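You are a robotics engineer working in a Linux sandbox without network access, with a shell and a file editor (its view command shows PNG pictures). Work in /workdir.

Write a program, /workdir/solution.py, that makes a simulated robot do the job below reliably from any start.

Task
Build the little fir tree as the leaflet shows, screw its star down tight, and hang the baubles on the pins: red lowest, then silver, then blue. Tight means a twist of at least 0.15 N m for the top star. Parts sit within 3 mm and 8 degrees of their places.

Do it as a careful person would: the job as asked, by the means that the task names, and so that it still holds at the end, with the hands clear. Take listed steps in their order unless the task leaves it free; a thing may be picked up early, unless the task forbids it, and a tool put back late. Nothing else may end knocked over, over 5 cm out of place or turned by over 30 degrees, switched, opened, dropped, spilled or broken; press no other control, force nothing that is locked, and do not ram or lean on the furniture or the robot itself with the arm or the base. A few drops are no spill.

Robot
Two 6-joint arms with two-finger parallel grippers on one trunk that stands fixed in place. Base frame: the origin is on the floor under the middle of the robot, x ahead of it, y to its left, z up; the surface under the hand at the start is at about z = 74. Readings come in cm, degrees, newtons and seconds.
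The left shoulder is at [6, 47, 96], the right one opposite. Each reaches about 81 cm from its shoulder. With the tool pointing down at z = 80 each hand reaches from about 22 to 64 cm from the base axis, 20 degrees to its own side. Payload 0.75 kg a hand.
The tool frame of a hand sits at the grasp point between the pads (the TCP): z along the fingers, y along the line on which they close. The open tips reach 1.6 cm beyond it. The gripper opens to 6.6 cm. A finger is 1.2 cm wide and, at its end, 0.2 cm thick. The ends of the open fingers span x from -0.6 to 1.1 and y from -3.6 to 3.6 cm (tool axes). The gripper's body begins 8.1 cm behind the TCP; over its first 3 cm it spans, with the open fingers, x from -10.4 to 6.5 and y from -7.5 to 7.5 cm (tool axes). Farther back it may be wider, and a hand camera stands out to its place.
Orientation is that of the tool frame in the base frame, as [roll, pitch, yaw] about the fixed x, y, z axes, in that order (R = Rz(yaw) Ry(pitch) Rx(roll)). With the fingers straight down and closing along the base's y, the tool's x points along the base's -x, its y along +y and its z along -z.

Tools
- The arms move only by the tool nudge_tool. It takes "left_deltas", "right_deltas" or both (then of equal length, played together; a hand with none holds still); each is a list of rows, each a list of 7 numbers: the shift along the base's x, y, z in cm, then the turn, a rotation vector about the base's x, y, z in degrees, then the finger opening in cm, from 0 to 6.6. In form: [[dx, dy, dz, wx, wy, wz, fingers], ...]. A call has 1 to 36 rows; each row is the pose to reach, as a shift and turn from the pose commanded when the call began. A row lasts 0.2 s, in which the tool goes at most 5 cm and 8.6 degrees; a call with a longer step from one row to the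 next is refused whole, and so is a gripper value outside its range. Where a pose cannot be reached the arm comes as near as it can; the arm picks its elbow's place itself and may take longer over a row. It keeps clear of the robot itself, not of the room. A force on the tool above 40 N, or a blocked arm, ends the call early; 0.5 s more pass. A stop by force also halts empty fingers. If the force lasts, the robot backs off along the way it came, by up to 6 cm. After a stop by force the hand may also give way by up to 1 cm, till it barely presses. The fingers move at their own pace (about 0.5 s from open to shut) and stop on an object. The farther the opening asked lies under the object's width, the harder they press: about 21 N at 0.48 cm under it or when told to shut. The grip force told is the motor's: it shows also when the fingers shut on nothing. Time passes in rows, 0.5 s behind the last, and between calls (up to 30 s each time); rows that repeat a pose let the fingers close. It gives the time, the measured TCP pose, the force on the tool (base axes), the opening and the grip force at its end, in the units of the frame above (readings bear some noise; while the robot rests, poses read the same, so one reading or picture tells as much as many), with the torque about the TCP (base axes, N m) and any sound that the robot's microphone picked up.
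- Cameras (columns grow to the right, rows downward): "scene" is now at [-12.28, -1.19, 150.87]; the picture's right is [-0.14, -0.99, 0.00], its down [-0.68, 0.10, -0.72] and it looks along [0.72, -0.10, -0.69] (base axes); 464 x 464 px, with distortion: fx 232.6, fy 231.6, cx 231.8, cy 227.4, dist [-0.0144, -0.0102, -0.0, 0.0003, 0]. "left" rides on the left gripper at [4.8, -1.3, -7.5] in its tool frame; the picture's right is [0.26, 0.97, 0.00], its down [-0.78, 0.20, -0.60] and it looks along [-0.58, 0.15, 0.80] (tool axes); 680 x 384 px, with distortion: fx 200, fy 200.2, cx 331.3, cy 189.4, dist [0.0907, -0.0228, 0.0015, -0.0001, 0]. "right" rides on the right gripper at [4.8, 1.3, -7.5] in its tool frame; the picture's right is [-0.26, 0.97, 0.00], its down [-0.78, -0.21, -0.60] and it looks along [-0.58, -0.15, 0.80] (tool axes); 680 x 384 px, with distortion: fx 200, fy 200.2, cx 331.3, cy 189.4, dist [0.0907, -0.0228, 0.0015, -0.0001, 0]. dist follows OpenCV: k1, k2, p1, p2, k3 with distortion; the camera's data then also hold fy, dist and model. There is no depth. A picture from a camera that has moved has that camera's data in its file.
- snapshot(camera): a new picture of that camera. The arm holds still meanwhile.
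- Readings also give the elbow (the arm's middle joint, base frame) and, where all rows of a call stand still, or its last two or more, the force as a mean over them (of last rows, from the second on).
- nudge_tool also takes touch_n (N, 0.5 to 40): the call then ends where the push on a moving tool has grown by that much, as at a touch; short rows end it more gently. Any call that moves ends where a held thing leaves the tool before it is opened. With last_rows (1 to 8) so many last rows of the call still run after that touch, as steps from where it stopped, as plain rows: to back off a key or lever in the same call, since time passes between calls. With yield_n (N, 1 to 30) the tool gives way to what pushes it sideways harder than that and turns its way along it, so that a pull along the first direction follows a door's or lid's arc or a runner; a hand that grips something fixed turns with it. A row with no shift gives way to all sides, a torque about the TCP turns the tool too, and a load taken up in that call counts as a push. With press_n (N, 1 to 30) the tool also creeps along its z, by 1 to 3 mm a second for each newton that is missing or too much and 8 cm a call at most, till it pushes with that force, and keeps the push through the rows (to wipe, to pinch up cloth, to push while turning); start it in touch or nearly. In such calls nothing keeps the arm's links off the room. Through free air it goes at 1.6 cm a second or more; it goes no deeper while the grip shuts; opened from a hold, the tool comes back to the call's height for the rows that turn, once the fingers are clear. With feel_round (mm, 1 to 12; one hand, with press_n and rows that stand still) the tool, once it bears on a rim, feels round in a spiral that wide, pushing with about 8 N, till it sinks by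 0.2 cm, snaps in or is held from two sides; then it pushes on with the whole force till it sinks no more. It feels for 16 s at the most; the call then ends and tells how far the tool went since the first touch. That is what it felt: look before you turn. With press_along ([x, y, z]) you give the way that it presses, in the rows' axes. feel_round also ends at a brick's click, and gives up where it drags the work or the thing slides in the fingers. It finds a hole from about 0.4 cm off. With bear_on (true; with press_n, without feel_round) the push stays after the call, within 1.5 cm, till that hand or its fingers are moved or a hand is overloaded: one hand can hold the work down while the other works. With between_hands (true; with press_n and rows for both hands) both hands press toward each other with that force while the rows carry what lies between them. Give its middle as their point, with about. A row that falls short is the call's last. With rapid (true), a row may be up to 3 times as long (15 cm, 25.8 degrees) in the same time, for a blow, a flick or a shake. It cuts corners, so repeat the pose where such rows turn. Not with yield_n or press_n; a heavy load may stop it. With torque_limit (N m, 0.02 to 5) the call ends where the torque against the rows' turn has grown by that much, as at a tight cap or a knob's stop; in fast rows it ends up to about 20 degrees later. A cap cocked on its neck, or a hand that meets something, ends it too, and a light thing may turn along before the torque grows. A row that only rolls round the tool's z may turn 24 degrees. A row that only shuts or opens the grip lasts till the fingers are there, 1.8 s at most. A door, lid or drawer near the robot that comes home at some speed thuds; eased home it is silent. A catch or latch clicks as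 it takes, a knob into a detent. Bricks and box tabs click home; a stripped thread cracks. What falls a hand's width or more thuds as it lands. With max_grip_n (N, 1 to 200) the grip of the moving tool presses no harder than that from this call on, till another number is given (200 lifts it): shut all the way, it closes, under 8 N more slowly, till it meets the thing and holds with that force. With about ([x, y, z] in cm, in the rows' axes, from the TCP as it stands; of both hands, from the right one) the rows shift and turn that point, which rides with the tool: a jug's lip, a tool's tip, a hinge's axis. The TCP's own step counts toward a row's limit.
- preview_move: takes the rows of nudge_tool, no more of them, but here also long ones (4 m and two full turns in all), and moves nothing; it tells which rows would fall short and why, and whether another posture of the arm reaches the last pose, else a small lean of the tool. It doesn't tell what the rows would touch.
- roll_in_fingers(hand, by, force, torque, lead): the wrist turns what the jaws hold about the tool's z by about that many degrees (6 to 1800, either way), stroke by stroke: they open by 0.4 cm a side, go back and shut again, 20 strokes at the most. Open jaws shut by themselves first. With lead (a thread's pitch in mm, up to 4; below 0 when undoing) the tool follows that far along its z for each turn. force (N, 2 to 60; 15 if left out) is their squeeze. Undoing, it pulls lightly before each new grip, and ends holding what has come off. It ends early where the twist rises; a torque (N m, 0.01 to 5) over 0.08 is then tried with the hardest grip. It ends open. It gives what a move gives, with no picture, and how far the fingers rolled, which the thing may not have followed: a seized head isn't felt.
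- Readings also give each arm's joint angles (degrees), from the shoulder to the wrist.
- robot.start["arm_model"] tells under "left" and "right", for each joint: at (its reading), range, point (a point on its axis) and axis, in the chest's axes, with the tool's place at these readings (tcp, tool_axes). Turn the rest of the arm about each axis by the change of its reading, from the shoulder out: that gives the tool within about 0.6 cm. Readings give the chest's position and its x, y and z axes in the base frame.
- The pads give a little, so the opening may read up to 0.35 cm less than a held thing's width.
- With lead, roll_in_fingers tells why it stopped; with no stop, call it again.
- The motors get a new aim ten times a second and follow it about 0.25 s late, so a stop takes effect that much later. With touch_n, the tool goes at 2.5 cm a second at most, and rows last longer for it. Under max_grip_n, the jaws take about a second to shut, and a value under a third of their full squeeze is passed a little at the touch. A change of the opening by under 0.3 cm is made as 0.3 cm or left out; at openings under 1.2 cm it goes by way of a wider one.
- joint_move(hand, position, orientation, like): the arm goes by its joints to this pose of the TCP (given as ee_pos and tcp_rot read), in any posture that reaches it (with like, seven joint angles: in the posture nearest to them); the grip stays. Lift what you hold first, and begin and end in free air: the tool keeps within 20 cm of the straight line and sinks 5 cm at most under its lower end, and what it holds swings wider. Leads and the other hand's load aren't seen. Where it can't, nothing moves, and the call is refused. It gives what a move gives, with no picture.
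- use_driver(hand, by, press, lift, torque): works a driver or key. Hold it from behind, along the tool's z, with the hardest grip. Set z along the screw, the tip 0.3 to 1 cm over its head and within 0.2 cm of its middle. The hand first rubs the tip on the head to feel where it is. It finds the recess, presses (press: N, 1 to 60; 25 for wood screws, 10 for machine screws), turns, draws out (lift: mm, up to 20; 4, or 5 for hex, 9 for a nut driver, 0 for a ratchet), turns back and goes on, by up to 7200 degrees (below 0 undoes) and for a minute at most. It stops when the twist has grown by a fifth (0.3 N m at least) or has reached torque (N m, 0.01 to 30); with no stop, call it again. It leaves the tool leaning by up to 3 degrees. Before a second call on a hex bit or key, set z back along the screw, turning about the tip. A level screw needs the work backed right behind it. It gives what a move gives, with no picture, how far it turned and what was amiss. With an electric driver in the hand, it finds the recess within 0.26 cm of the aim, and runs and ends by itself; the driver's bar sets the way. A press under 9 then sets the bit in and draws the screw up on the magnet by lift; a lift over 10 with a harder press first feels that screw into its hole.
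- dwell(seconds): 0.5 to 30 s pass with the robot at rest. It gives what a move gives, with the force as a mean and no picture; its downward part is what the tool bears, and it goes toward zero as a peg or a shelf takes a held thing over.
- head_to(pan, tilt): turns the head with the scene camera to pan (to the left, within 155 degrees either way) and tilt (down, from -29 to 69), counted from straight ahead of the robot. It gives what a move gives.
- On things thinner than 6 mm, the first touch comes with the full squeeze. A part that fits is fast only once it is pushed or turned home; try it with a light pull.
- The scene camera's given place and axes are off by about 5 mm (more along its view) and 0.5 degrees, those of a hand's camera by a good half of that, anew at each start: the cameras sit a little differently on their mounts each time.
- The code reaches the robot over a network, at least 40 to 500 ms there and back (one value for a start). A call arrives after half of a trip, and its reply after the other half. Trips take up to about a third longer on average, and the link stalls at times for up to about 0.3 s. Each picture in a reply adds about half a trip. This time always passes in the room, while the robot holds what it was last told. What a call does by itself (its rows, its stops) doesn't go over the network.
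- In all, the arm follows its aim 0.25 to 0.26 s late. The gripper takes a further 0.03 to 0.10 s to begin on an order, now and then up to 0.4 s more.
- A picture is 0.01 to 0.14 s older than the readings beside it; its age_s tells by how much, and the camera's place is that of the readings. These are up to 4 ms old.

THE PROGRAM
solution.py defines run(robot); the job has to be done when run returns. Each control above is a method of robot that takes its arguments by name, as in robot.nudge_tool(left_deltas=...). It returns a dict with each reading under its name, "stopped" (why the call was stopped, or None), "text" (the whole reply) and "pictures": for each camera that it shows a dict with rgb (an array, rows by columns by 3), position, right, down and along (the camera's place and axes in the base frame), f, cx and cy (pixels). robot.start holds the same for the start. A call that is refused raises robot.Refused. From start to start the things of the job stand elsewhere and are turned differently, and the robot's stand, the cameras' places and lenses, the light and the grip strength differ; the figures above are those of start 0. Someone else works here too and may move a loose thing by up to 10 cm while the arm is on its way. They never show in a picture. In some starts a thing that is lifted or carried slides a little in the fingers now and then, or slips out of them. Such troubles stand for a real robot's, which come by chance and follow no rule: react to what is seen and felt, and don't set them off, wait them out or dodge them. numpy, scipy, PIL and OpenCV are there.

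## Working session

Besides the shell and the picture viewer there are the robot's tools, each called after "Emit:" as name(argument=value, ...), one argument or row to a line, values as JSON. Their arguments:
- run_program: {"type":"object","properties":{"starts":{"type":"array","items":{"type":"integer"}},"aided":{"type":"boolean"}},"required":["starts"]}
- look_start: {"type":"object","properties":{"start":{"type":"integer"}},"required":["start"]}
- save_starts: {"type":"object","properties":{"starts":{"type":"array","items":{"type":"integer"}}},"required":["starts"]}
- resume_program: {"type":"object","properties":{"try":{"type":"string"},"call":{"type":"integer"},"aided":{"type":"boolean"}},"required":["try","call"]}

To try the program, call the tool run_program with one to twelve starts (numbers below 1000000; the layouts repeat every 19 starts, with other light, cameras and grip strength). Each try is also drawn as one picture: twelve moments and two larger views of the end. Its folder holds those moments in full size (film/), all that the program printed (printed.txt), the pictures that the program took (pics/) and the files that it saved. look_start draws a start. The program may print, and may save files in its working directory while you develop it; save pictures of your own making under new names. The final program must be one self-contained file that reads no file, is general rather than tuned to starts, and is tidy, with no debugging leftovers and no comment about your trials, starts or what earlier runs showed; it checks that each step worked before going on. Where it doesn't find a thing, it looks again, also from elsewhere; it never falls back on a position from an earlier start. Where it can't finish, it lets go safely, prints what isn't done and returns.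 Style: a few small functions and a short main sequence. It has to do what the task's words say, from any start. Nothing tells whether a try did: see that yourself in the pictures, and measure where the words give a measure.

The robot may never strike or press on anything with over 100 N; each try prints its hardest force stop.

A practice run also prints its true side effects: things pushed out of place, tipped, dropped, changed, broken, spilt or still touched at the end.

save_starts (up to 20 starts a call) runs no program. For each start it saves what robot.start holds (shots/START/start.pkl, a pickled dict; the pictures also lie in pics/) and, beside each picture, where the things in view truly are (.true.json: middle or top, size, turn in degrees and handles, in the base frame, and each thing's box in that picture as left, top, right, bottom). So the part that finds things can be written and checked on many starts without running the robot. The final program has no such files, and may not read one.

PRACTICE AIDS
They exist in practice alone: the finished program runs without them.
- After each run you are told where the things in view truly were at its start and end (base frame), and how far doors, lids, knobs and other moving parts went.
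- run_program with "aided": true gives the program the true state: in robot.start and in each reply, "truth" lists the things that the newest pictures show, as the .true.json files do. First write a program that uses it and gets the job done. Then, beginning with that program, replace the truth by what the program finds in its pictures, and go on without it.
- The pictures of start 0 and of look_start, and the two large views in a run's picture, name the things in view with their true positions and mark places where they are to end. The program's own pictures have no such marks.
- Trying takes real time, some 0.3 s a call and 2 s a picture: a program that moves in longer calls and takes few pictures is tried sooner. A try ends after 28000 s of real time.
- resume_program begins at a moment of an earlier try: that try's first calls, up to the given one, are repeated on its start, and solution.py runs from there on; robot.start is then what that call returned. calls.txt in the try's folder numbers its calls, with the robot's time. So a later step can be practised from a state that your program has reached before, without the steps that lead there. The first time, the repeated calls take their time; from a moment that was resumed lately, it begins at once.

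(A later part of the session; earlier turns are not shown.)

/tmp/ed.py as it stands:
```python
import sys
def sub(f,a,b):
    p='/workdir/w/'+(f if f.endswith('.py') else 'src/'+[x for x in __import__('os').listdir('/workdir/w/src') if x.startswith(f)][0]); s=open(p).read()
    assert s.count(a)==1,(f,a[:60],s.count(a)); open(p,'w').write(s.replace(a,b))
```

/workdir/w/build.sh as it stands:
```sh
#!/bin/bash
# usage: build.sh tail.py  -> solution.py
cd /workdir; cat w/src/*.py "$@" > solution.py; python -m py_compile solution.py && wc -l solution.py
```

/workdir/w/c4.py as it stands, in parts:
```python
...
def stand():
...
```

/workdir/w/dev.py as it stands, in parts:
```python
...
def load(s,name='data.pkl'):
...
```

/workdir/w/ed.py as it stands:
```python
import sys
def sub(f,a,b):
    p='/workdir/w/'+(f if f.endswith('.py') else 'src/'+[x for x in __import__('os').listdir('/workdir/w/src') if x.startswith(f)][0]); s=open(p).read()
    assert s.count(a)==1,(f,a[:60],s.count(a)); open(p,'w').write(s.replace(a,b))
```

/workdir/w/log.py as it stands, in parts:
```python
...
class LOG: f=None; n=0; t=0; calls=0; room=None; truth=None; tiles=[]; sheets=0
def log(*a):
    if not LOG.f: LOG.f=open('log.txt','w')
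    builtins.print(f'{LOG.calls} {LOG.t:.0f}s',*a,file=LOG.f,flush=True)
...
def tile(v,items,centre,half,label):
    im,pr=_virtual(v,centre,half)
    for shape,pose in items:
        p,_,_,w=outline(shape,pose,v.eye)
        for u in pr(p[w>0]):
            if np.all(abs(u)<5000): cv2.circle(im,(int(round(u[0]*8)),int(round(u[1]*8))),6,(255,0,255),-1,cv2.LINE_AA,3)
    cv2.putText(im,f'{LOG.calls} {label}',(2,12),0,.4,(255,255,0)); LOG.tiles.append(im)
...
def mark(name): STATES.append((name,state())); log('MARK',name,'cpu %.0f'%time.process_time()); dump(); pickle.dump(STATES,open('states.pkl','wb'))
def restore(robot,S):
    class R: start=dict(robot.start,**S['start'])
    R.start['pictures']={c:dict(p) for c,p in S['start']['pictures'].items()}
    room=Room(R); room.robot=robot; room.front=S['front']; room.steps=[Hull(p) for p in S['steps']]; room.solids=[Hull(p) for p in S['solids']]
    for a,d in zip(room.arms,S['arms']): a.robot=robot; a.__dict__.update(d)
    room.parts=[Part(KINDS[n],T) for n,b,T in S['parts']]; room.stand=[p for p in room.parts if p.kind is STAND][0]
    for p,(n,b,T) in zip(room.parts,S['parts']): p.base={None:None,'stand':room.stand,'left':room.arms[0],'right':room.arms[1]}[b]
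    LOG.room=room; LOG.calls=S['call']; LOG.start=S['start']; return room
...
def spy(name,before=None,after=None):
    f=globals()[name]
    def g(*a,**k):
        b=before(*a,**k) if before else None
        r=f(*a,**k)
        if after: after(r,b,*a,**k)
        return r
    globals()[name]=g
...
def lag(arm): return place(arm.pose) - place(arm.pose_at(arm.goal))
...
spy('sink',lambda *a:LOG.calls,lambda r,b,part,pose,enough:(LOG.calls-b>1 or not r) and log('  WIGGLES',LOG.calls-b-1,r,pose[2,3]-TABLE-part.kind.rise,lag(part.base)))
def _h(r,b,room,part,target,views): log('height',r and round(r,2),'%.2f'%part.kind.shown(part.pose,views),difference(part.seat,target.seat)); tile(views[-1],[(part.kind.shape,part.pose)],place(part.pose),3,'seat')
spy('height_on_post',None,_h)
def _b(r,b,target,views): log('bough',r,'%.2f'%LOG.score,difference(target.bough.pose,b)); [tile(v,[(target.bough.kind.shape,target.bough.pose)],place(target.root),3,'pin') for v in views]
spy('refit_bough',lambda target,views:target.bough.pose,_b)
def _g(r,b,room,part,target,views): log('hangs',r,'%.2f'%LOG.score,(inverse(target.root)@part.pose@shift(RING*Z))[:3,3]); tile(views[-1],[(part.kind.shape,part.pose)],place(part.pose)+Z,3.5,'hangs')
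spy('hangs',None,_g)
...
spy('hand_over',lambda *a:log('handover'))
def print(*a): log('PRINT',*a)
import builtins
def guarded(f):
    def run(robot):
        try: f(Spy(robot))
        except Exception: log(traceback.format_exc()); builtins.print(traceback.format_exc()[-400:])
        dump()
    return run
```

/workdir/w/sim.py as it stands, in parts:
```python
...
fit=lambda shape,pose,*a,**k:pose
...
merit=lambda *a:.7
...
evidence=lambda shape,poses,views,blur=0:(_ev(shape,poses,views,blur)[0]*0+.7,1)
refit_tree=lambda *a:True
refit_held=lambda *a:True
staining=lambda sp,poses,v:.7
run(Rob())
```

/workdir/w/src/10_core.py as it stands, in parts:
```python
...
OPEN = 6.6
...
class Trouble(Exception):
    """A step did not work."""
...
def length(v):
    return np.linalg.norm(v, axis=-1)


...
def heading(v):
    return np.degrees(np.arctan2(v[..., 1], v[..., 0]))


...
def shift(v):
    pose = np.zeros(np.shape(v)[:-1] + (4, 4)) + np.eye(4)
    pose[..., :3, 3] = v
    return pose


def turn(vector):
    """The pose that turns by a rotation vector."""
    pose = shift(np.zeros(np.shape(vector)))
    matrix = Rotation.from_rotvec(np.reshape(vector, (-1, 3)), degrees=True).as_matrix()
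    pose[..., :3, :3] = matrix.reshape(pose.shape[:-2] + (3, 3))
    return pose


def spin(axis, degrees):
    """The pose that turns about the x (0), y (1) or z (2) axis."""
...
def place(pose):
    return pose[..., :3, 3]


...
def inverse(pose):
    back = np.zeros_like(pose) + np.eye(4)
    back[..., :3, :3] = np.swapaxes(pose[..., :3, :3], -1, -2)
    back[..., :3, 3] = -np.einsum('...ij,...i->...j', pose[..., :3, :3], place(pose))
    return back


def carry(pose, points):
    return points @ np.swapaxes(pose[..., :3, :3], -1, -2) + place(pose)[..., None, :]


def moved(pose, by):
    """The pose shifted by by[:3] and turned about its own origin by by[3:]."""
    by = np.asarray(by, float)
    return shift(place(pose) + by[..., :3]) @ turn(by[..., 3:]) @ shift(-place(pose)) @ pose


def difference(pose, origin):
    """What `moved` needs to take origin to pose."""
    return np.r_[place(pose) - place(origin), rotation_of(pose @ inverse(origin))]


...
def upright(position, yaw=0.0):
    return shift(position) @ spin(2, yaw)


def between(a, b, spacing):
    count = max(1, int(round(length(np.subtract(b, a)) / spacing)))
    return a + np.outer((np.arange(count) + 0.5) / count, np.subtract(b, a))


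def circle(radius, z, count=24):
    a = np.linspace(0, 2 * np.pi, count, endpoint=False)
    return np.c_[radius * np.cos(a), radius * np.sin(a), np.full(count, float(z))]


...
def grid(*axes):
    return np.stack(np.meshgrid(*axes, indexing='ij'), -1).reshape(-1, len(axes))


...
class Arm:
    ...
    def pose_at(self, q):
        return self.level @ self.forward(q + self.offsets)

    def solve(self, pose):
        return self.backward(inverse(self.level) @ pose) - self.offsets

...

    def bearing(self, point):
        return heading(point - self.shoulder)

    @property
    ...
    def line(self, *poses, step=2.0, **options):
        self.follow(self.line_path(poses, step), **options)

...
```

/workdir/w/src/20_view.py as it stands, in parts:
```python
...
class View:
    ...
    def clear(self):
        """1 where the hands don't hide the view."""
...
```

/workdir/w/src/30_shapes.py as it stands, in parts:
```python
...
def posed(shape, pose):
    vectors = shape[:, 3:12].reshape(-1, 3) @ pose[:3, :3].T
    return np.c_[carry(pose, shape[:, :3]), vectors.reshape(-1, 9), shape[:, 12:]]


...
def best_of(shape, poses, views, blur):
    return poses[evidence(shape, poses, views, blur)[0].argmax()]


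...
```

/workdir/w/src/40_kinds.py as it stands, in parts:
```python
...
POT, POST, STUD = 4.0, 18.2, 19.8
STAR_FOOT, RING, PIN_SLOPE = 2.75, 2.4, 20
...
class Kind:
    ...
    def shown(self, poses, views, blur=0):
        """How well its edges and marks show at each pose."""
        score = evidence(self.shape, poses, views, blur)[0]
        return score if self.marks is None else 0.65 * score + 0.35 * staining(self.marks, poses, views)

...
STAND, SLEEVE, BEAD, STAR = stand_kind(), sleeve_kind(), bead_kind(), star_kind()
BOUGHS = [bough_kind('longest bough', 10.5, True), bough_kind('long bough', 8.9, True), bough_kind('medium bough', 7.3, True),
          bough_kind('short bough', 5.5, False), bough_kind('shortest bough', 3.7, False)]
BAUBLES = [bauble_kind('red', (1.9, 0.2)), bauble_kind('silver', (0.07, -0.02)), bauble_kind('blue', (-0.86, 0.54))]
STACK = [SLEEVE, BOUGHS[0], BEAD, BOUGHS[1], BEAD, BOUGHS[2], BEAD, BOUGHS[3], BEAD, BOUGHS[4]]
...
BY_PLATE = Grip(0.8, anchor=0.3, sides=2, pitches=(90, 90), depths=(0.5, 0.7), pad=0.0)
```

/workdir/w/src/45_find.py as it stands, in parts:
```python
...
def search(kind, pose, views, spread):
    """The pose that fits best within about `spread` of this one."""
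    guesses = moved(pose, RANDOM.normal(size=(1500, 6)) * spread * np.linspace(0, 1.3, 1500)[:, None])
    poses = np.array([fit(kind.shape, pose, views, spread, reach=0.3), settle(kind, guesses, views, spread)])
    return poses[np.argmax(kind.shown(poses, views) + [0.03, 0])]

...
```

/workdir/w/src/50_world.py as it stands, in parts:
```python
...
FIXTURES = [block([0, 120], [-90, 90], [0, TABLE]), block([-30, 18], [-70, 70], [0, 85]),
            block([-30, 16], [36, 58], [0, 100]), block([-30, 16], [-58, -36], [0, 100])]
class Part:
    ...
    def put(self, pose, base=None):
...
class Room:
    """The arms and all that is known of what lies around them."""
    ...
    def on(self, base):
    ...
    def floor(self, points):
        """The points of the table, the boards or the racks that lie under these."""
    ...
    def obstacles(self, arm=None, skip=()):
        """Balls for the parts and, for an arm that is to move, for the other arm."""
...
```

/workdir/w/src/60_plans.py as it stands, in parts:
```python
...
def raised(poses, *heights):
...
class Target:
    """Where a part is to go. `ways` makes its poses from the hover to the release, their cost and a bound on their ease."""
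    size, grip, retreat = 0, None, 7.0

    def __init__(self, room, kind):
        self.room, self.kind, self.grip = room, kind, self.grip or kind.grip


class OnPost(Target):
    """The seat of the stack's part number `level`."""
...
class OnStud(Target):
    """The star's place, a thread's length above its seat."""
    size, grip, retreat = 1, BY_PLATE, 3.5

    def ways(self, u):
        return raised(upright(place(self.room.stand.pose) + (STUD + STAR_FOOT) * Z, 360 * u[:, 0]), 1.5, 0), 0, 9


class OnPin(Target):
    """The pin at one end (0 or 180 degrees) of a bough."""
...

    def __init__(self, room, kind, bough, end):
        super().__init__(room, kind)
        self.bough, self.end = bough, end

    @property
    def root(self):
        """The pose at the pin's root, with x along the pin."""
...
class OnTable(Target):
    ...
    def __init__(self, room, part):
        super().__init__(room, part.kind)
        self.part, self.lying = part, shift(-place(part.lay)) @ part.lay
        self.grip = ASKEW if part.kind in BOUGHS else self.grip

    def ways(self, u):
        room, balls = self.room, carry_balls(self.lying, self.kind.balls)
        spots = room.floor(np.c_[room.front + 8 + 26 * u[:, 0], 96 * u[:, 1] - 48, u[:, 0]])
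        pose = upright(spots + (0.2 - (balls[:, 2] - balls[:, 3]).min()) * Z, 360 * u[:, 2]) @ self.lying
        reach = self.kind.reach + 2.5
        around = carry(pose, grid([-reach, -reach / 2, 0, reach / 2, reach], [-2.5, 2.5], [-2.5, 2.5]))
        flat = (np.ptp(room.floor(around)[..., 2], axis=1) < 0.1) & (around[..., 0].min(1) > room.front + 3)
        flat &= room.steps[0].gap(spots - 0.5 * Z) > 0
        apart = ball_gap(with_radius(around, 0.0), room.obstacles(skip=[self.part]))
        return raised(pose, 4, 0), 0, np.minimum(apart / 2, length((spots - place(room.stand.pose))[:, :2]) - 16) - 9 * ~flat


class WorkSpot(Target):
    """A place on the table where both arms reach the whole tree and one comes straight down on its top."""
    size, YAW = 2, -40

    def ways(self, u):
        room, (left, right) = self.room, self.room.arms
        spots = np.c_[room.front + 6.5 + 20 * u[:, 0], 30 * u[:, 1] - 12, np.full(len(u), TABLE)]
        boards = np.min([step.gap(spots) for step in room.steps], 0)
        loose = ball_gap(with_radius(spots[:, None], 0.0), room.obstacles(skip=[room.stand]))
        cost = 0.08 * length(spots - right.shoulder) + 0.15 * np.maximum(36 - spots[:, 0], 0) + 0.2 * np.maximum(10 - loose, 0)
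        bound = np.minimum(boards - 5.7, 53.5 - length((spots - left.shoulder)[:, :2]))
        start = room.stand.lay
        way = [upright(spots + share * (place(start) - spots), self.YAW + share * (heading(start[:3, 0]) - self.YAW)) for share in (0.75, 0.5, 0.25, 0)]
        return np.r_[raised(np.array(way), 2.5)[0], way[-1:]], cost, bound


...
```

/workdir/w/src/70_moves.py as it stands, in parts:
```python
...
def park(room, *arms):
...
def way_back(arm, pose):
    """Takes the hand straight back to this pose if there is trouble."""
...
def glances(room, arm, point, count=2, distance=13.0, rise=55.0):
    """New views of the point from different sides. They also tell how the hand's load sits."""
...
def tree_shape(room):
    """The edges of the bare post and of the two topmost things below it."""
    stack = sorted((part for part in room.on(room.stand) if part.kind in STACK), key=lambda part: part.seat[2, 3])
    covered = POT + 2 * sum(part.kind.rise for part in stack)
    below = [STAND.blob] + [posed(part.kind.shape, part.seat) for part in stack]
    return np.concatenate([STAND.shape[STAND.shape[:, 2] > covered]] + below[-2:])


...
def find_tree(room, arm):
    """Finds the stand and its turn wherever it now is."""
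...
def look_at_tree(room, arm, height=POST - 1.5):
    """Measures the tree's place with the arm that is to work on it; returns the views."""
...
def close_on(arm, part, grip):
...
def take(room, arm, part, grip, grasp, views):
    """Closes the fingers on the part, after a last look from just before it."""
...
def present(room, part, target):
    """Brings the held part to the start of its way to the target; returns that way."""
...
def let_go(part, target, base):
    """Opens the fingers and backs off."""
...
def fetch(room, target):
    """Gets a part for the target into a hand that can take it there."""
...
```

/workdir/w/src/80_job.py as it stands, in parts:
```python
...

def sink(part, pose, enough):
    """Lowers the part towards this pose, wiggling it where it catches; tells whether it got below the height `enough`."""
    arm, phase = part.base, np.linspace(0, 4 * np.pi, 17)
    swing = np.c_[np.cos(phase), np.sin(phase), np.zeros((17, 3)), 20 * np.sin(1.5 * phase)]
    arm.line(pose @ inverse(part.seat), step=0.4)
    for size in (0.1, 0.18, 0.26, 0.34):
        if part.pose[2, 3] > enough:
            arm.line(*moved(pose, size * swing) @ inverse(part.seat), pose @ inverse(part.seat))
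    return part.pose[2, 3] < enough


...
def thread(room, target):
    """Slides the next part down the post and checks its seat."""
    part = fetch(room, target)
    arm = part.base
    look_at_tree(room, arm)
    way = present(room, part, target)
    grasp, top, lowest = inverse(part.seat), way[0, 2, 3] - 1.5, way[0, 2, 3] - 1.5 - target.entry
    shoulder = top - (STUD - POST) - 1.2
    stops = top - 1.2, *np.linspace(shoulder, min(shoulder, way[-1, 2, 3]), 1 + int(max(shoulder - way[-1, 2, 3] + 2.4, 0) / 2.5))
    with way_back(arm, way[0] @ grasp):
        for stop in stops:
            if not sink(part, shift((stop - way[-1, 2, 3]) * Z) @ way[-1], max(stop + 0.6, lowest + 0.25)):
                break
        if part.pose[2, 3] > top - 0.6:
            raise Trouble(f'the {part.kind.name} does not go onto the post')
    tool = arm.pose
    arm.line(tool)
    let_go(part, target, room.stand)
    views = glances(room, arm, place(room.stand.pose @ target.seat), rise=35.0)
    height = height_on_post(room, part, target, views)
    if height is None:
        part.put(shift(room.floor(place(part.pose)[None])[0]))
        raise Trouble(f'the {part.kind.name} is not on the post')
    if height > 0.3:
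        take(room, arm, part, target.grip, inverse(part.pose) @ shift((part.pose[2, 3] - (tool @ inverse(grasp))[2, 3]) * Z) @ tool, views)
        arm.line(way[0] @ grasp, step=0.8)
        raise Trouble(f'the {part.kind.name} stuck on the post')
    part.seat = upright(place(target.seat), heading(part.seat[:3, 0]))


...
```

```bash
cd /workdir; export OMP_NUM_THREADS=1 OPENBLAS_NUM_THREADS=1
cat > /tmp/e1.py <<'EOF'
exec(open('/workdir/w/ed.py').read())
sub('60','''    size, grip, retreat = 0, None, 7.0

    def __init__(self, room, kind):
        self.room, self.kind, self.grip = room, kind, self.grip or kind.grip
''','''    size, grip, retreat = 0, None, 7.0

    def __init__(self, room, kind):
        self.room, self.kind, self.grip = room, kind, self.grip or kind.grip
        self.part = self.arm = self.grasp = None    # what was let go there, by which arm, and from which grasp
''')
sub('60','''    """The star's place, a thread's length above its seat."""
    size, grip, retreat = 1, BY_PLATE, 3.5

    def ways(self, u):
        return raised(upright(place(self.room.stand.pose) + (STUD + STAR_FOOT) * Z, 360 * u[:, 0]), 1.5, 0), 0, 9
''','''    """The star's place on the tip of the stud, with room for its first turn."""
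    size, grip, retreat = 1, BY_PLATE, 3.5
    TURNS = np.linspace(0, -300, 6)

    def ways(self, u):
        start = upright(place(self.room.stand.pose) + (STUD + STAR_FOOT) * Z, 360 * u[:, 0])
        return np.r_[raised(start, 1.5), start @ spin(2, self.TURNS[:, None])], 0, 9
''')
sub('60','''        self.part, self.lying = part, shift(-place(part.lay)) @ part.lay
''','''        self.load, self.lying = part, shift(-place(part.lay)) @ part.lay
''')
sub('60',"room.obstacles(skip=[self.part])","room.obstacles(skip=[self.load])")
sub('60','''    def __init__(self, room, kind, bough, end):
        super().__init__(room, kind)
        self.bough, self.end = bough, end
''','''    def __init__(self, room, tier, end):
        super().__init__(room, BAUBLES[tier])
        self.tier, self.end = tier, end

    @property
    def bough(self):
        return next(part for part in self.room.parts if part.kind is BOUGHS[self.tier])
''')
sub('60',"size, YAW = 2, -40","size, YAW = 2, -35")
sub('70','''    stack = sorted((part for part in room.on(room.stand) if part.kind in STACK), key=lambda part: part.seat[2, 3])
    covered = POT + 2 * sum(part.kind.rise for part in stack)
    below = [STAND.blob] + [posed(part.kind.shape, part.seat) for part in stack]
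''','''    stack = sorted(room.on(room.stand), key=lambda part: part.seat[2, 3])
    covered = max([POT] + [part.seat[2, 3] + part.kind.rise for part in stack])
    below = [STAND.blob] + [posed(part.kind.shape, part.seat) for part in stack if part.kind in STACK]
''')
sub('70','''    arm = part.base
    arm.grip(target.grip.opening)
    part.put(part.pose, base)
''','''    arm = part.base
    target.part, target.arm, target.grasp = part, arm, inverse(part.seat)
    arm.grip(target.grip.opening)
    part.put(part.pose, base)
''')
s=open('/workdir/w/src/80_job.py').read()
a=s.index('def sink(')
s=s[:a]+'''def lose(room, part):
    """Notes that the part must have fallen; it will be looked for below where it was."""
    part.put(shift(room.floor(place(part.pose)[None])[0] + Z))


def sink(part, pose, enough):
    """Lowers the part towards this pose, wiggling it where it catches; tells whether it got below the height `enough`."""
    arm, phase = part.base, np.linspace(0, 4 * np.pi, 17)
    swing = np.c_[np.cos(phase), np.sin(phase), np.zeros((17, 3)), 20 * np.sin(1.5 * phase)]
    arm.line(pose @ inverse(part.seat), step=0.4)
    for size in (0.1, 0.18, 0.26, 0.34):
        if part.pose[2, 3] > enough:
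            arm.line(*moved(pose, size * swing) @ inverse(part.seat), pose @ inverse(part.seat))
    return part.pose[2, 3] < enough


def slide_on(room, target):
    """Fetches the next part and slides it down the post."""
    part = fetch(room, target)
    arm = part.base
    look_at_tree(room, arm)
    way = present(room, part, target)
    top, end = way[0, 2, 3] - 1.5, way[-1, 2, 3]
    shoulder = top - (STUD - POST) - 1.2
    stops = top - 1.2, *np.linspace(shoulder, min(shoulder, end), 1 + int(max(shoulder - end + 2.4, 0) / 2.5))
    with way_back(arm, way[0] @ inverse(part.seat)):
        for stop in stops:
            if not sink(part, shift((stop - end) * Z) @ way[-1], max(stop + 0.6, top - target.entry + 0.25)):
                break
        if part.pose[2, 3] > top - 0.6:
            raise Trouble(f'the {part.kind.name} does not go onto the post')
    arm.line(arm.pose)
    let_go(part, target, room.stand)


def height_on_post(room, target, views):
    """Finds the part on the post; returns how far above its seat it is, or None if it isn't there."""
    part, seat = target.part, place(room.stand.pose @ target.seat)
    poses = raised(shift(seat - place(part.pose)) @ part.pose, *np.arange(0, target.entry, 0.15))
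    pose = poses[np.argmax(part.kind.shown(poses, views, 1) + 0.05 * (np.arange(len(poses)) == 0))]
    part.put(fit(part.kind.shape, pose, views, (0.2, 0.2, 0.3, 3, 3, 5), reach=0.3), room.stand)
    return part.pose[2, 3] - seat[2] if part.kind.shown(part.pose, views) > 0.25 else None


def stack(room, target):
    """Puts the next part on the post and checks its seat."""
    if not target.part:
        slide_on(room, target)
    part, arm = target.part, target.arm
    views = glances(room, arm, place(room.stand.pose @ target.seat), rise=35.0)
    height = height_on_post(room, target, views)
    if height is None:
        views = find_tree(room, arm) + glances(room, arm, place(room.stand.pose @ target.seat), rise=35.0)
        height = height_on_post(room, target, views)
    if height is None:
        target.part = None
        lose(room, part)
        raise Trouble(f'the {part.kind.name} is not on the post')
    if height > 0.3:
        take(room, arm, part, target.grip, target.grasp, views)
        target.part = None
        arm.line(shift((target.entry + 1.5 - height) * Z) @ arm.pose_at(arm.goal), step=0.8)
        raise Trouble(f'the {part.kind.name} stuck on the post')
    part.seat = upright(place(target.seat), heading(part.seat[:3, 0]))


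# ---------------------------------------------------------------- the star

TIGHT_TWIST = 0.21      # N m as read, which includes the wrist's own friction
LAST_ROLL = 150


def sight_star(room, star):
    """Has the free hand's camera measure the held star against the stud."""
    helper, foot = star.base.partner, shift(-STAR_FOOT * Z)
    views = glances(room, helper, place(room.stand.pose) + (STUD + 1) * Z, rise=15.0)
    seen = search(STAR, star.pose, views, (0.4, 0.4, 0.4, 3, 3, 3))
    park(room, helper)
    if STAR.shown(seen, views) > 0.25 and refit_tree(room, views):
        mismatch = shift(place(star.pose @ foot) - place(seen @ foot))
        star.put(mismatch @ seen, star.base)
        room.stand.put(mismatch @ room.stand.pose)


def start_star(room, target):
    """Fetches the star, dabs it about until the stud is in its hole, and gives it a first turn."""
    star = fetch(room, target)
    arm = star.base
    look_at_tree(room, arm, STUD - 1)
    present(room, star, target)
    sight_star(room, star)
    tip = upright(place(room.stand.pose) + (STUD + STAR_FOOT) * Z, heading(star.pose[:3, 0]))
    grasp = inverse(star.seat)
    with way_back(arm, arm.pose):
        for offset in np.r_[[0 * X], circle(0.13, 0, 6), [0 * X], circle(0.26, 0, 12)]:
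            arm.line(*raised(shift(offset) @ tip, 0.5, 0.2, -0.75) @ grasp, step=0.25)
            if star.pose[2, 3] < tip[2, 3] - 0.35:
                break
            arm.line(shift(offset + 0.5 * Z) @ tip @ grasp, step=0.4)
        else:
            raise Trouble('the star does not go onto the stud')
    try:
        arm.line(*shift([*place(star.pose @ inverse(tip))[:2] * 0, -1.25]) @ shift((place(star.pose) - place(tip)) * [1, 1, 0]) @ tip @ spin(2, target.TURNS) @ grasp)
        arm.line(arm.pose)
    finally:
        let_go(star, target, room.stand)


def star_height(room, target, views):
    """Finds the star on the tree; returns how far it is above the top bough."""
    star, seat = target.part, place(room.stand.pose) + (POT + 2 * sum(kind.rise for kind in STACK) + STAR_FOOT) * Z
    poses = raised(upright(seat, np.arange(0, 180, 4)), 0, 0.25, 0.5).reshape(-1, 4, 4)
    pose = fit(STAR.shape, poses[STAR.shown(poses, views, 1).argmax()], views, (0.2, 0.2, 0.3, 1, 1, 5), reach=0.3)
    if STAR.shown(pose, views) < 0.25:
        target.part = None
        lose(room, star)
        raise Trouble('the star is not on the stud')
    star.put(upright(place(pose), heading(pose[:3, 0])), room.stand)
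    return pose[2, 3] - seat[2]


def screw(arm, star):
    """Turns the held star down, half a turn at a time, until it resists."""
    axis, grasp = shift(place(star.pose)), shift(-place(star.pose)) @ arm.pose
    start, end = 0.0, arm.roll(arm.pose) - LAST_ROLL

    def turned(first, last):
        return axis @ spin(2, np.linspace(first, last, 7)) @ grasp

    for _ in range(14):
        axis = shift(-0.05 * Z) @ axis
        with contextlib.suppress(Trouble):
            arm.line(*turned(start, end), torque_limit=0.2)
        if not arm.exact or arm.torque[2] > TIGHT_TWIST:
            break
        start = end + 180
        arm.grip(OPEN)
        arm.line(*turned(end, start))
        close_on(arm, star, BY_PLATE)
    arm.line(moved(arm.pose, [0, 0, -0.2, 0, 0, -7]))
    if arm.torque[2] < TIGHT_TWIST:
        raise Trouble('the star is not tight yet')


def crown(room, target):
    """Screws the star down tight and checks its seat."""
    if not target.part:
        start_star(room, target)
    star, arm = target.part, target.arm
    views = look_at_tree(room, arm, STUD)
    star_height(room, target, views)
    grasps = BY_PLATE.grasps(np.array([[0, 0, 0, 0.5], [0.5, 0, 0, 0.5]]))
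    take(room, arm, star, BY_PLATE, grasps[np.abs(arm.roll(star.pose @ grasps) + 70).argmin()], views)
    try:
        screw(arm, star)
        arm.line(arm.pose)
    finally:
        let_go(star, target, room.stand)
    if star_height(room, target, find_tree(room, arm)) > 0.25:
        raise Trouble('the star is not down on the top bough')


# ------------------------------------------------------------- the baubles

def refit_pin(room, target, views):
    """Corrects the tree's pose from views of the target's pin; tells whether they show it."""
    bough = target.bough
    shape = bough.kind.shape[length(carry(bough.pose, bough.kind.shape[:, :3]) - place(target.root)) < 5]
    guess = best_of(shape, moved(bough.pose @ spin(2, np.arange(-12, 12.1))[:, None], NUDGES).reshape(-1, 4, 4), views, 1)
    pose = fit(shape, guess, views, (0.3, 0.3, 0.3, 0.3, 0.3, 2), reach=0.25)
    LOG.score = evidence(shape, pose, views)[0]
    found = evidence(shape, pose, views)[0] > 0.25
    if found:
        room.stand.put(pose @ inverse(bough.seat))
    return found


def look_at_pin(room, arm, target, drop=0.0):
    """Measures the pin's place with the arm that is to work on it; returns the views."""
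    for _ in range(2):
        views = glances(room, arm, place(target.root) - drop * Z, rise=35.0)
        if refit_pin(room, target, views):
            return views
        find_tree(room, arm)
    raise Trouble('the pin is not to be seen')


def hang_on(room, target):
    """Fetches a bauble and slips its ring over the pin."""
    part = fetch(room, target)
    arm = part.base
    look_at_pin(room, arm, target)
    way = present(room, part, target)
    with way_back(arm, way[0] @ inverse(part.seat)):
        arm.line(*way[1:] @ inverse(part.seat), step=0.4)
    let_go(part, target, room.stand)


def hangs(room, target, views):
    part, spots = target.part, carry(target.root, between(0 * X, 1.6 * X, 0.2)) - (RING + 0.5) * Z
    poses = upright(spots[:, None], heading(target.root[:3, 0]) + np.arange(-60, 61, 15)).reshape(-1, 4, 4)
    pose = fit(part.kind.shape, poses[part.kind.shown(poses, views, 1).argmax()], views, (0.3, 0.3, 0.3, 8, 8, 20), reach=0.3)
    part.put(pose, room.stand)
    LOG.score = merit(part.kind, pose, views)
    return merit(part.kind, pose, views) > 0.25


def decorate(room, target):
    """Hangs a bauble on the pin, if it has none, and checks that it is there."""
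    if not target.part:
        hang_on(room, target)
    park(room, target.arm.partner)
    if not hangs(room, target, look_at_pin(room, target.arm, target, drop=1.2)):
        lose(room, target.part)
        target.part = None
        raise Trouble(f'the {target.kind.name} does not hang on its pin')


# ------------------------------------------------------- the main sequence

def recover(room):
    """Notes what has slipped out of the fingers."""
    for arm in room.arms:
        for part in room.on(arm):
            arm.grip(0)
            if arm.width < 0.3:
                lose(room, part)
                arm.grip(OPEN)


def attempt(room, step, *arguments, tries=8):
    """Does a step of the job, again if need be; tells whether it worked."""
    for _ in range(tries):
        try:
            step(room, *arguments)
            return True
        except (Trouble, room.robot.Refused) as trouble:
            print(trouble)
            recover(room)
    return False


def stand_back(room):
    """Lays down what the hands still hold and takes them clear."""
    for arm in room.arms:
        for part in room.on(arm):
            attempt(room, lay_down, part, tries=2)
        attempt(room, park, arm, tries=2)


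def job(room):
    """The steps in their order, each as its words, its function and that function's arguments."""
    pins = [OnPin(room, tier, end) for tier in range(3) for end in (0, 180)]
    return [('find the parts', survey), ('set the stand within reach', move_stand),
            *[(f'put the {kind.name} on the post', stack, OnPost(room, level)) for level, kind in enumerate(STACK)],
            ('screw the star down', crown, OnStud(room, STAR)),
            *[(f'hang a {pin.kind.name}', decorate, pin) for pin in pins],
            *[(f'check a {pin.kind.name}', decorate, pin) for pin in pins]]


def run(robot):
    room = Room(robot)
    steps = job(room)
    while steps and attempt(room, *steps[0][1:]):
        steps.pop(0)
    stand_back(room)
    print('Not done: ' + ', '.join(step[0] for step in steps) if steps else 'The tree is built and decorated.')
'''
s=s.replace("shift([*place(star.pose @ inverse(tip))[:2] * 0, -1.25]) @ shift((place(star.pose) - place(tip)) * [1, 1, 0]) @ tip @ spin(2, target.TURNS) @ grasp)","upright([*place(star.pose)[:2], tip[2, 3] - 1.25], heading(tip[:3, 0]) + target.TURNS) @ grasp)")
s=s.replace("moved(bough.pose @ spin(2, np.arange(-12, 12.1))[:, None], NUDGES).reshape(-1, 4, 4), views, 1)","(shifts[:, None] @ bough.pose @ spin(2, np.arange(-12, 12.1, 1.5))).reshape(-1, 4, 4), views, 1)")
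s=s.replace("    guess = best_of(shape, (shifts","    shifts = shift(grid(*3 * [np.linspace(-0.5, 0.5, 5)]))\n    guess = best_of(shape, (shifts")
open('/workdir/w/src/80_job.py','w').write(s)
sub('10','''    def bearing(self, point):
        return heading(point - self.shoulder)
''','''    def roll(self, pose):
        """How far the wrist is rolled about the tool's z at this pose."""
        return -self.sign * self.solve(pose)[..., 5]
''')
sub('log.py',"def _h(r,b,room,part,target,views): log(","def _h(r,b,room,target,views): part=target.part; log(")
sub('log.py',"def _b(r,b,target,views)","def _b(r,b,room,target,views)")
sub('log.py',"spy('refit_bough',lambda target,views:","spy('refit_pin',lambda room,target,views:")
sub('log.py',"def _g(r,b,room,part,target,views): log(","def _g(r,b,room,target,views): part=target.part; log(")
sub('log.py',"def print(*a)","""def _s(r,b,room,target,views): log('star height %.2f'%r,'%.2f'%STAR.shown(target.part.pose,views),place(target.part.seat)); tile(views[-1],[(STAR.shape,target.part.pose)],place(target.part.pose)-Z,3.5,'star')
spy('star_height',None,_s)
spy('sight_star',lambda room,star:(star.seat,room.stand.pose),lambda r,b,room,star:log('sighted',difference(star.seat,b[0]),difference(room.stand.pose,b[1])[:3]))
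spy('let_go',lambda part,target,base:log('let go',part.kind.name,part.base.side,'lag',lag(part.base),'f',part.base.force))
spy('screw',lambda *a:LOG.calls,lambda r,b,arm,star:log('screwed',LOG.calls-b,'tq',arm.torque,difference(arm.pose,arm.pose_at(arm.goal))))
def _att(r,b,room,step,*a,**k):
    LOG.room=room; LOG.steps=getattr(LOG,'steps',0)+1
    if step not in (park,lay_down): mark(f'{LOG.steps}{"" if r else " FAILED"} {step.__name__} {a[0].kind.name if a else ""}'.strip())
spy('attempt',lambda room,*a,**k:setattr(LOG,'room',room),_att)
def print(*a)""")
EOF
python /tmp/e1.py; grep -n "bearing" w/src/*.py; cat > w/x4.py <<'EOF'
run=guarded(run)
EOF
cat > w/x5.py <<'EOF'
@guarded
def run(robot):
    room=restore(robot,dict(pickle.load(open('/workdir/runs/019_start22/states.pkl','rb')))['done9']); LOG.calls=423
    room.stand.put(room.stand.pose@spin(2,-3))
    for p in room.on(room.stand):
        if p.kind is BOUGHS[4]: p.seat=p.seat@spin(2,3)
    for p in room.parts: p.lay=p.pose
    steps=job(room)[12:]
    while steps and attempt(room,*steps[0][1:],tries=4): steps.pop(0)
    stand_back(room)
EOF
w/build.sh w/log.py w/x4.py; sed -i "s/^staining=/sight_star=lambda *a:0\nscrew=lambda *a:0\nrefit_pin=lambda *a:True\nLOG.score=0\nsearch=lambda kind,pose,*a:pose\nstaining=/" w/sim.py; time python w/sim.py 3; grep "MARK\|PRINT\|Error\|File" /tmp/log.txt | cut -c1-150
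```

```text
2040 solution.py
64 109s PRINT no free way for the left arm
143 269s MARK 1 survey cpu 4
164 314s MARK 2 move_stand cpu 6
197 385s MARK 3 stack sleeve cpu 8
228 454s MARK 4 stack longest bough cpu 10
259 515s MARK 5 stack bead cpu 12
290 581s MARK 6 stack long bough cpu 14
322 657s MARK 7 stack bead cpu 16
352 730s MARK 8 stack medium bough cpu 18
381 785s MARK 9 stack bead cpu 20
409 843s MARK 10 stack short bough cpu 21
437 901s MARK 11 stack bead cpu 23
464 949s MARK 12 stack shortest bough cpu 25
522 1091s MARK 13 crown star cpu 32
547 1142s MARK 14 decorate red bauble cpu 34
586 1232s MARK 15 decorate red bauble cpu 42
628 1337s MARK 16 decorate silver bauble cpu 52
654 1394s MARK 17 decorate silver bauble cpu 54
680 1457s MARK 18 decorate blue bauble cpu 57
719 1551s MARK 19 decorate blue bauble cpu 64
724 1565s MARK 20 decorate red bauble cpu 64
730 1586s MARK 21 decorate red bauble cpu 65
735 1604s MARK 22 decorate silver bauble cpu 66
740 1624s MARK 23 decorate silver bauble cpu 67
744 1633s MARK 24 decorate blue bauble cpu 67
749 1645s MARK 25 decorate blue bauble cpu 68
750 1650s PRINT The tree is built and decorated.
real	1m7.669s
user	1m4.859s
sys	0m2.741s
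```

```bash
cd /workdir; w/build.sh w/log.py w/x5.py
```

```text
2049 solution.py
```

Emit:
resume_program(
  try="019_start22",
  call=423,
)

```text
start 22: the program ran to its end; ended at 1891 s after 331 calls; force stops 0; side effects: ft ball1 is still touched; picture: runs/023_start22/film.png
truly, at the start (base frame, cm): tree stand middle [43.0, 9.9, 83.9], turned 0.0 degrees; trunk sleeve middle [40.1, -5.1, 75.5], turned -5.0 degrees; longest bough middle [42.7, 35.2, 76.2], turned -99.0 degrees; spacer bead middle [47.4, -28.6, 75.7], turned -70.0 degrees; long bough middle [53.5, 33.4, 76.2], turned -99.0 degrees; spacer bead middle [44.9, -13.6, 75.7], turned 86.0 degrees; medium bough middle [38.8, 43.3, 76.0], turned 86.0 degrees; spacer bead middle [29.8, -27.3, 75.7], turned 150.0 degrees; short bough middle [48.1, 34.3, 76.1], turned -99.0 degrees; spacer bead middle [31.6, -34.9, 75.3], turned 7.0 degrees; shortest bough middle [31.8, 36.9, 76.1], turned -99.0 degrees; red ring bauble middle [29.8, -18.4, 77.1], turned 149.0 degrees; red ring bauble middle [51.6, -33.8, 77.1], turned 177.0 degrees; silver ring bauble middle [37.9, -34.0, 77.1], turned -49.0 degrees; silver ring bauble middle [46.3, -33.1, 77.1], turned -8.0 degrees; blue ring bauble middle [59.5, -21.2, 77.1], turned -180.0 degrees
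truly, at the end (base frame, cm): tree stand middle [36.8, 5.5, 83.9], turned 77.0 degrees; longest bough middle [36.8, 5.5, 81.2], turned 77.0 degrees; spacer bead middle [36.7, 5.5, 88.1], turned -139.0 degrees; long bough middle [36.8, 5.5, 84.0], turned 167.0 degrees; spacer bead middle [36.7, 5.5, 82.5], turned -80.0 degrees; medium bough middle [36.8, 5.5, 86.8], turned 76.0 degrees; spacer bead middle [36.8, 5.5, 85.3], turned 5.0 degrees; short bough middle [36.8, 5.5, 89.5], turned 164.0 degrees; spacer bead middle [36.8, 5.5, 90.9], turned -94.0 degrees; shortest bough middle [36.7, 5.5, 92.3], turned -108.0 degrees; red ring bauble middle [34.3, -4.8, 79.2], turned 76.0 degrees; red ring bauble middle [26.6, 36.6, 106.1], turned 86.0 degrees; silver ring bauble middle [37.9, -34.0, 77.1], turned -49.0 degrees; silver ring bauble middle [46.3, -33.1, 77.1], turned -8.0 degrees; blue ring bauble middle [59.5, -21.2, 77.1], turned -180.0 degrees; blue ring bauble middle [54.7, -18.5, 77.1], turned 29.0 degrees
```

```bash
cd /workdir; cat runs/023_start22/log.txt | grep -v "way cost" | cut -c1-150 | head -120
```

```text
428 909s refit star True 0.71 [ 35.29 -28.89  75.58] [ 0.01 -0.01 -0.08 -0.31  0.16 -0.14]
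428 909s refit silver bauble True 0.51 [ 37.4  -34.07  76.01] [ 0.   -0.01 -0.1   0.62  0.49  3.2 ]
432 920s closed star right 2.55 [0.32 0.11 0.14]
434 922s held star 1 0.48 [ 0.08  0.01 -0.27  0.63 -4.04  3.48]
434 922s handover
440 940s held star 1 0.00 [ 0.   -0.   -0.03 -0.01  0.57 -0.03]
444 951s closed star left 0.73 [-0.04  0.02 -0.15]
447 954s held star 1 0.19 [-0.01  0.   -0.1   0.12  1.17  0.26]
452 967s held star 2 0.26 [-0.09 -0.01  0.11  0.17 -0.11 -0.11]
452 967s tree True [0.35 0.35] [36.5   5.22 73.97] -40.5 [-0.   -0.05 -0.03 -0.17]
454 974s held star 1 0.15 [-0.06  0.   -0.1   0.05  2.16  0.13]
460 990s tree True [0.35 0.35] [36.52  5.08 73.91] -40.5 [ 0.03 -0.15 -0.06 -0.01]
460 990s sighted [ 0.05 -0.02 -0.   -0.32 -0.95 -0.07] [-0.04  0.03  0.09]
464 1006s let go star left lag [-0.01  0.01  0.01] f [ 2.5 -2.8  4.9]
470 1015s tree True [0.26 0.26] [36.46  5.22 74.03] -40.6 [-0.   -0.03 -0.03 -0.07]
470 1015s star height 0.20 0.76 [ 0.04  0.02 21.75]
474 1027s closed star left 0.7 [-0.05  0.04 -0.17]
480 1048s closed star left 0.68 [-0.03 -0.04  0.43]
486 1068s closed star left 0.7 [-0.1   0.01  0.29]
492 1089s closed star left 0.7 [-0.1   0.02  0.33]
498 1110s closed star left 0.7 [-0.09  0.04  0.29]
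501 1119s screwed 27 tq [0.2  0.13 0.45] [ 0.03  0.01  0.2  -0.36 -0.16  3.56]
502 1120s let go star left lag [-0.    0.01  0.01] f [-1.   0.2 -0.5]
506 1130s pot [36.  6. 74.]
512 1146s tree False [0.19 0.21] [36.  6. 74.] -40.6 [0. 0. 0. 0.]
512 1146s tree True [0.26 0.26] [36.12  5.3  73.61] -78.1 [ 0.12 -0.7  -0.39  0.01]
512 1146s star height 0.40 0.68 [ 0.1   0.13 21.95]
512 1146s PRINT the star is not down on the top bough
516 1155s tree False [0.19 0.2 ] [36.12  5.3  73.61] -78.1 [0. 0. 0. 0.]
518 1162s pot [36.  6. 74.]
524 1176s tree False [0.21 0.16] [36.  6. 74.] -78.1 [0. 0. 0. 0.]
524 1176s tree True [0.25 0.24] [36.47  5.27 73.87] -102.0 [ 0.47 -0.73 -0.13  0.  ]
524 1176s star height 0.17 0.75 [ 0.01 -0.01 21.72]
528 1187s closed star left 0.7 [-0.03  0.01  0.04]
534 1208s closed star left 0.7 [0.01 0.1  0.12]
540 1228s closed star left 0.7 [0.05 0.03 0.15]
546 1250s closed star left 0.7 [-0.06  0.05  0.08]
552 1274s closed star left 0.7 [0.   0.02 0.12]
558 1296s closed star left 0.7 [-0.09  0.04  0.07]
564 1319s closed star left 0.7 [-0.07  0.03  0.01]
570 1341s closed star left 0.7 [-0.01  0.03  0.12]
576 1364s closed star left 0.7 [-0.08 -0.02  0.16]
582 1386s closed star left 0.7 [-0.05  0.06  0.25]
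588 1406s closed star left 0.7 [0.01 0.07 0.25]
594 1428s closed star left 0.7 [-0.03  0.03  0.28]
597 1438s let go star left lag [ 0.03 -0.01  0.19] f [ 3.8 -4.8  1. ]
599 1441s PRINT the star is not tight yet
603 1452s tree False [0.2 0.2] [36.47  5.27 73.87] -102.0 [0. 0. 0. 0.]
605 1457s pot [35.6  6.4 74. ]
611 1471s tree True [0.28 0.29] [36.81  5.26 73.85] -102.1 [ 1.21 -1.14 -0.15 -0.01]
611 1471s tree True [0.36 0.35] [36.37  5.31 73.99] -111.1 [-0.44  0.05  0.14  0.01]
611 1471s star height 0.03 0.71 [-0.    0.03 21.58]
615 1484s closed star left 0.7 [-0.05  0.07 -0.02]
621 1504s closed star left 0.73 [ 0.02  0.03 -0.14]
627 1529s closed star left 0.73 [ 0.    0.01 -0.09]
633 1549s closed star left 0.73 [-0.01  0.05 -0.03]
639 1574s closed star left 0.73 [-0.02  0.07  0.06]
645 1594s closed star left 0.73 [-0.01 -0.02  0.11]
651 1616s closed star left 0.73 [0.05 0.03 0.1 ]
657 1637s closed star left 0.73 [0.02 0.01 0.18]
663 1660s closed star left 0.7 [0.16 0.07 0.23]
666 1669s screwed 51 tq [ 0.06 -0.04  0.39] [ 0.17 -0.    0.19 -0.25 -0.16  2.88]
667 1670s let go star left lag [-0.01  0.    0.01] f [ 0.3 -0.6  1.1]
671 1681s pot [35.6  6.4 74. ]
677 1694s tree True [0.35 0.34] [36.3   5.47 73.99] -111.0 [ 0.7  -0.93 -0.01  0.04]
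677 1694s tree True [0.35 0.35] [36.29  5.44 74.01] -108.0 [-0.02 -0.03  0.02  0.04]
677 1694s star height 0.02 0.69 [ 0.    0.03 21.57]
677 1694s MARK 1 crown star cpu 21
682 1711s refit red bauble True 0.70 [ 29.3  -18.46  76.09] [-0.06  0.   -0.12  0.15  0.35 -1.91]
682 1711s plan red bauble right cost 0.62 pitch 63
686 1718s closed red bauble right 2.42 [ 0.11  0.02 -0.05]
688 1720s held red bauble 1 0.50 [-0.12 -0.   -0.04 -0.46 -2.7   1.01]
692 1729s held red bauble 2 0.60 [ -0.09  -0.01   0.29  -3.08   3.57 -10.17]
692 1729s bough True 0.69 [ 0.19 -0.08  0.03  0.01 -0.    4.66]
694 1735s held red bauble 1 0.45 [-0.06 -0.01 -0.12  2.15  0.08  4.98]
696 1739s let go red bauble right lag [-0.11 -0.03  0.08] f [-0.3 -1.   1. ]
702 1751s bough True 0.67 [-0.04 -0.01 -0.03 -0.    0.    0.15]
702 1751s hangs True 0.61 [-0.12  0.02 -0.37]
702 1751s MARK 2 decorate red bauble cpu 24
706 1762s refit red bauble True 0.67 [ 51.06 -33.89  76.08] [ 0.01  0.06 -0.02  2.12 -0.57 -2.3 ]
706 1762s refit silver bauble True 0.64 [ 45.77 -33.19  76.1 ] [ 0.   -0.01  0.03  0.01 -0.16 -0.14]
710 1774s closed red bauble right 2.42 [ 0.11 -0.01 -0.02]
712 1776s held red bauble 1 0.35 [ 0.02  0.01  0.23 -0.75  1.47 -3.31]
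712 1776s handover
718 1789s held red bauble 1 0.48 [-0.01  0.   -0.01  2.18 -0.9   2.44]
718 1789s PRINT no free way for the left arm
719 1793s handover
726 1811s held red bauble 1 0.44 [ -0.22  -0.04   0.46 -24.6    3.24  -8.7 ]
726 1811s PRINT no free way for the left arm
727 1815s handover
735 1839s held red bauble 1 0.26 [  0.15   0.01   0.12 -21.39 -15.77   5.55]
739 1849s closed red bauble left 2.42 [-0.02  0.07 -0.22]
742 1852s held red bauble 1 0.16 [-0.63  0.03  1.18 39.14  5.77  3.66]
747 1868s held red bauble 2 0.55 [  0.31   0.06  -0.89  -6.83 -17.88 -43.3 ]
747 1868s bough True 0.69 [-0.48  0.21  0.02 -0.02  0.02 -2.53]
749 1874s held red bauble 1 0.50 [  0.12  -0.09  -0.22   0.8  -13.81 -17.66]
749 1874s PRINT no room to place the red bauble
750 1877s handover
750 1877s PRINT no room to take the red bauble over
751 1881s MARK 3 FAILED decorate red bauble cpu 47
751 1881s PRINT no room to place the red bauble
752 1882s PRINT no room to place the red bauble
```

```bash
cd /workdir; python w/tiles.py 023_start22:-21
```

```text
21
```

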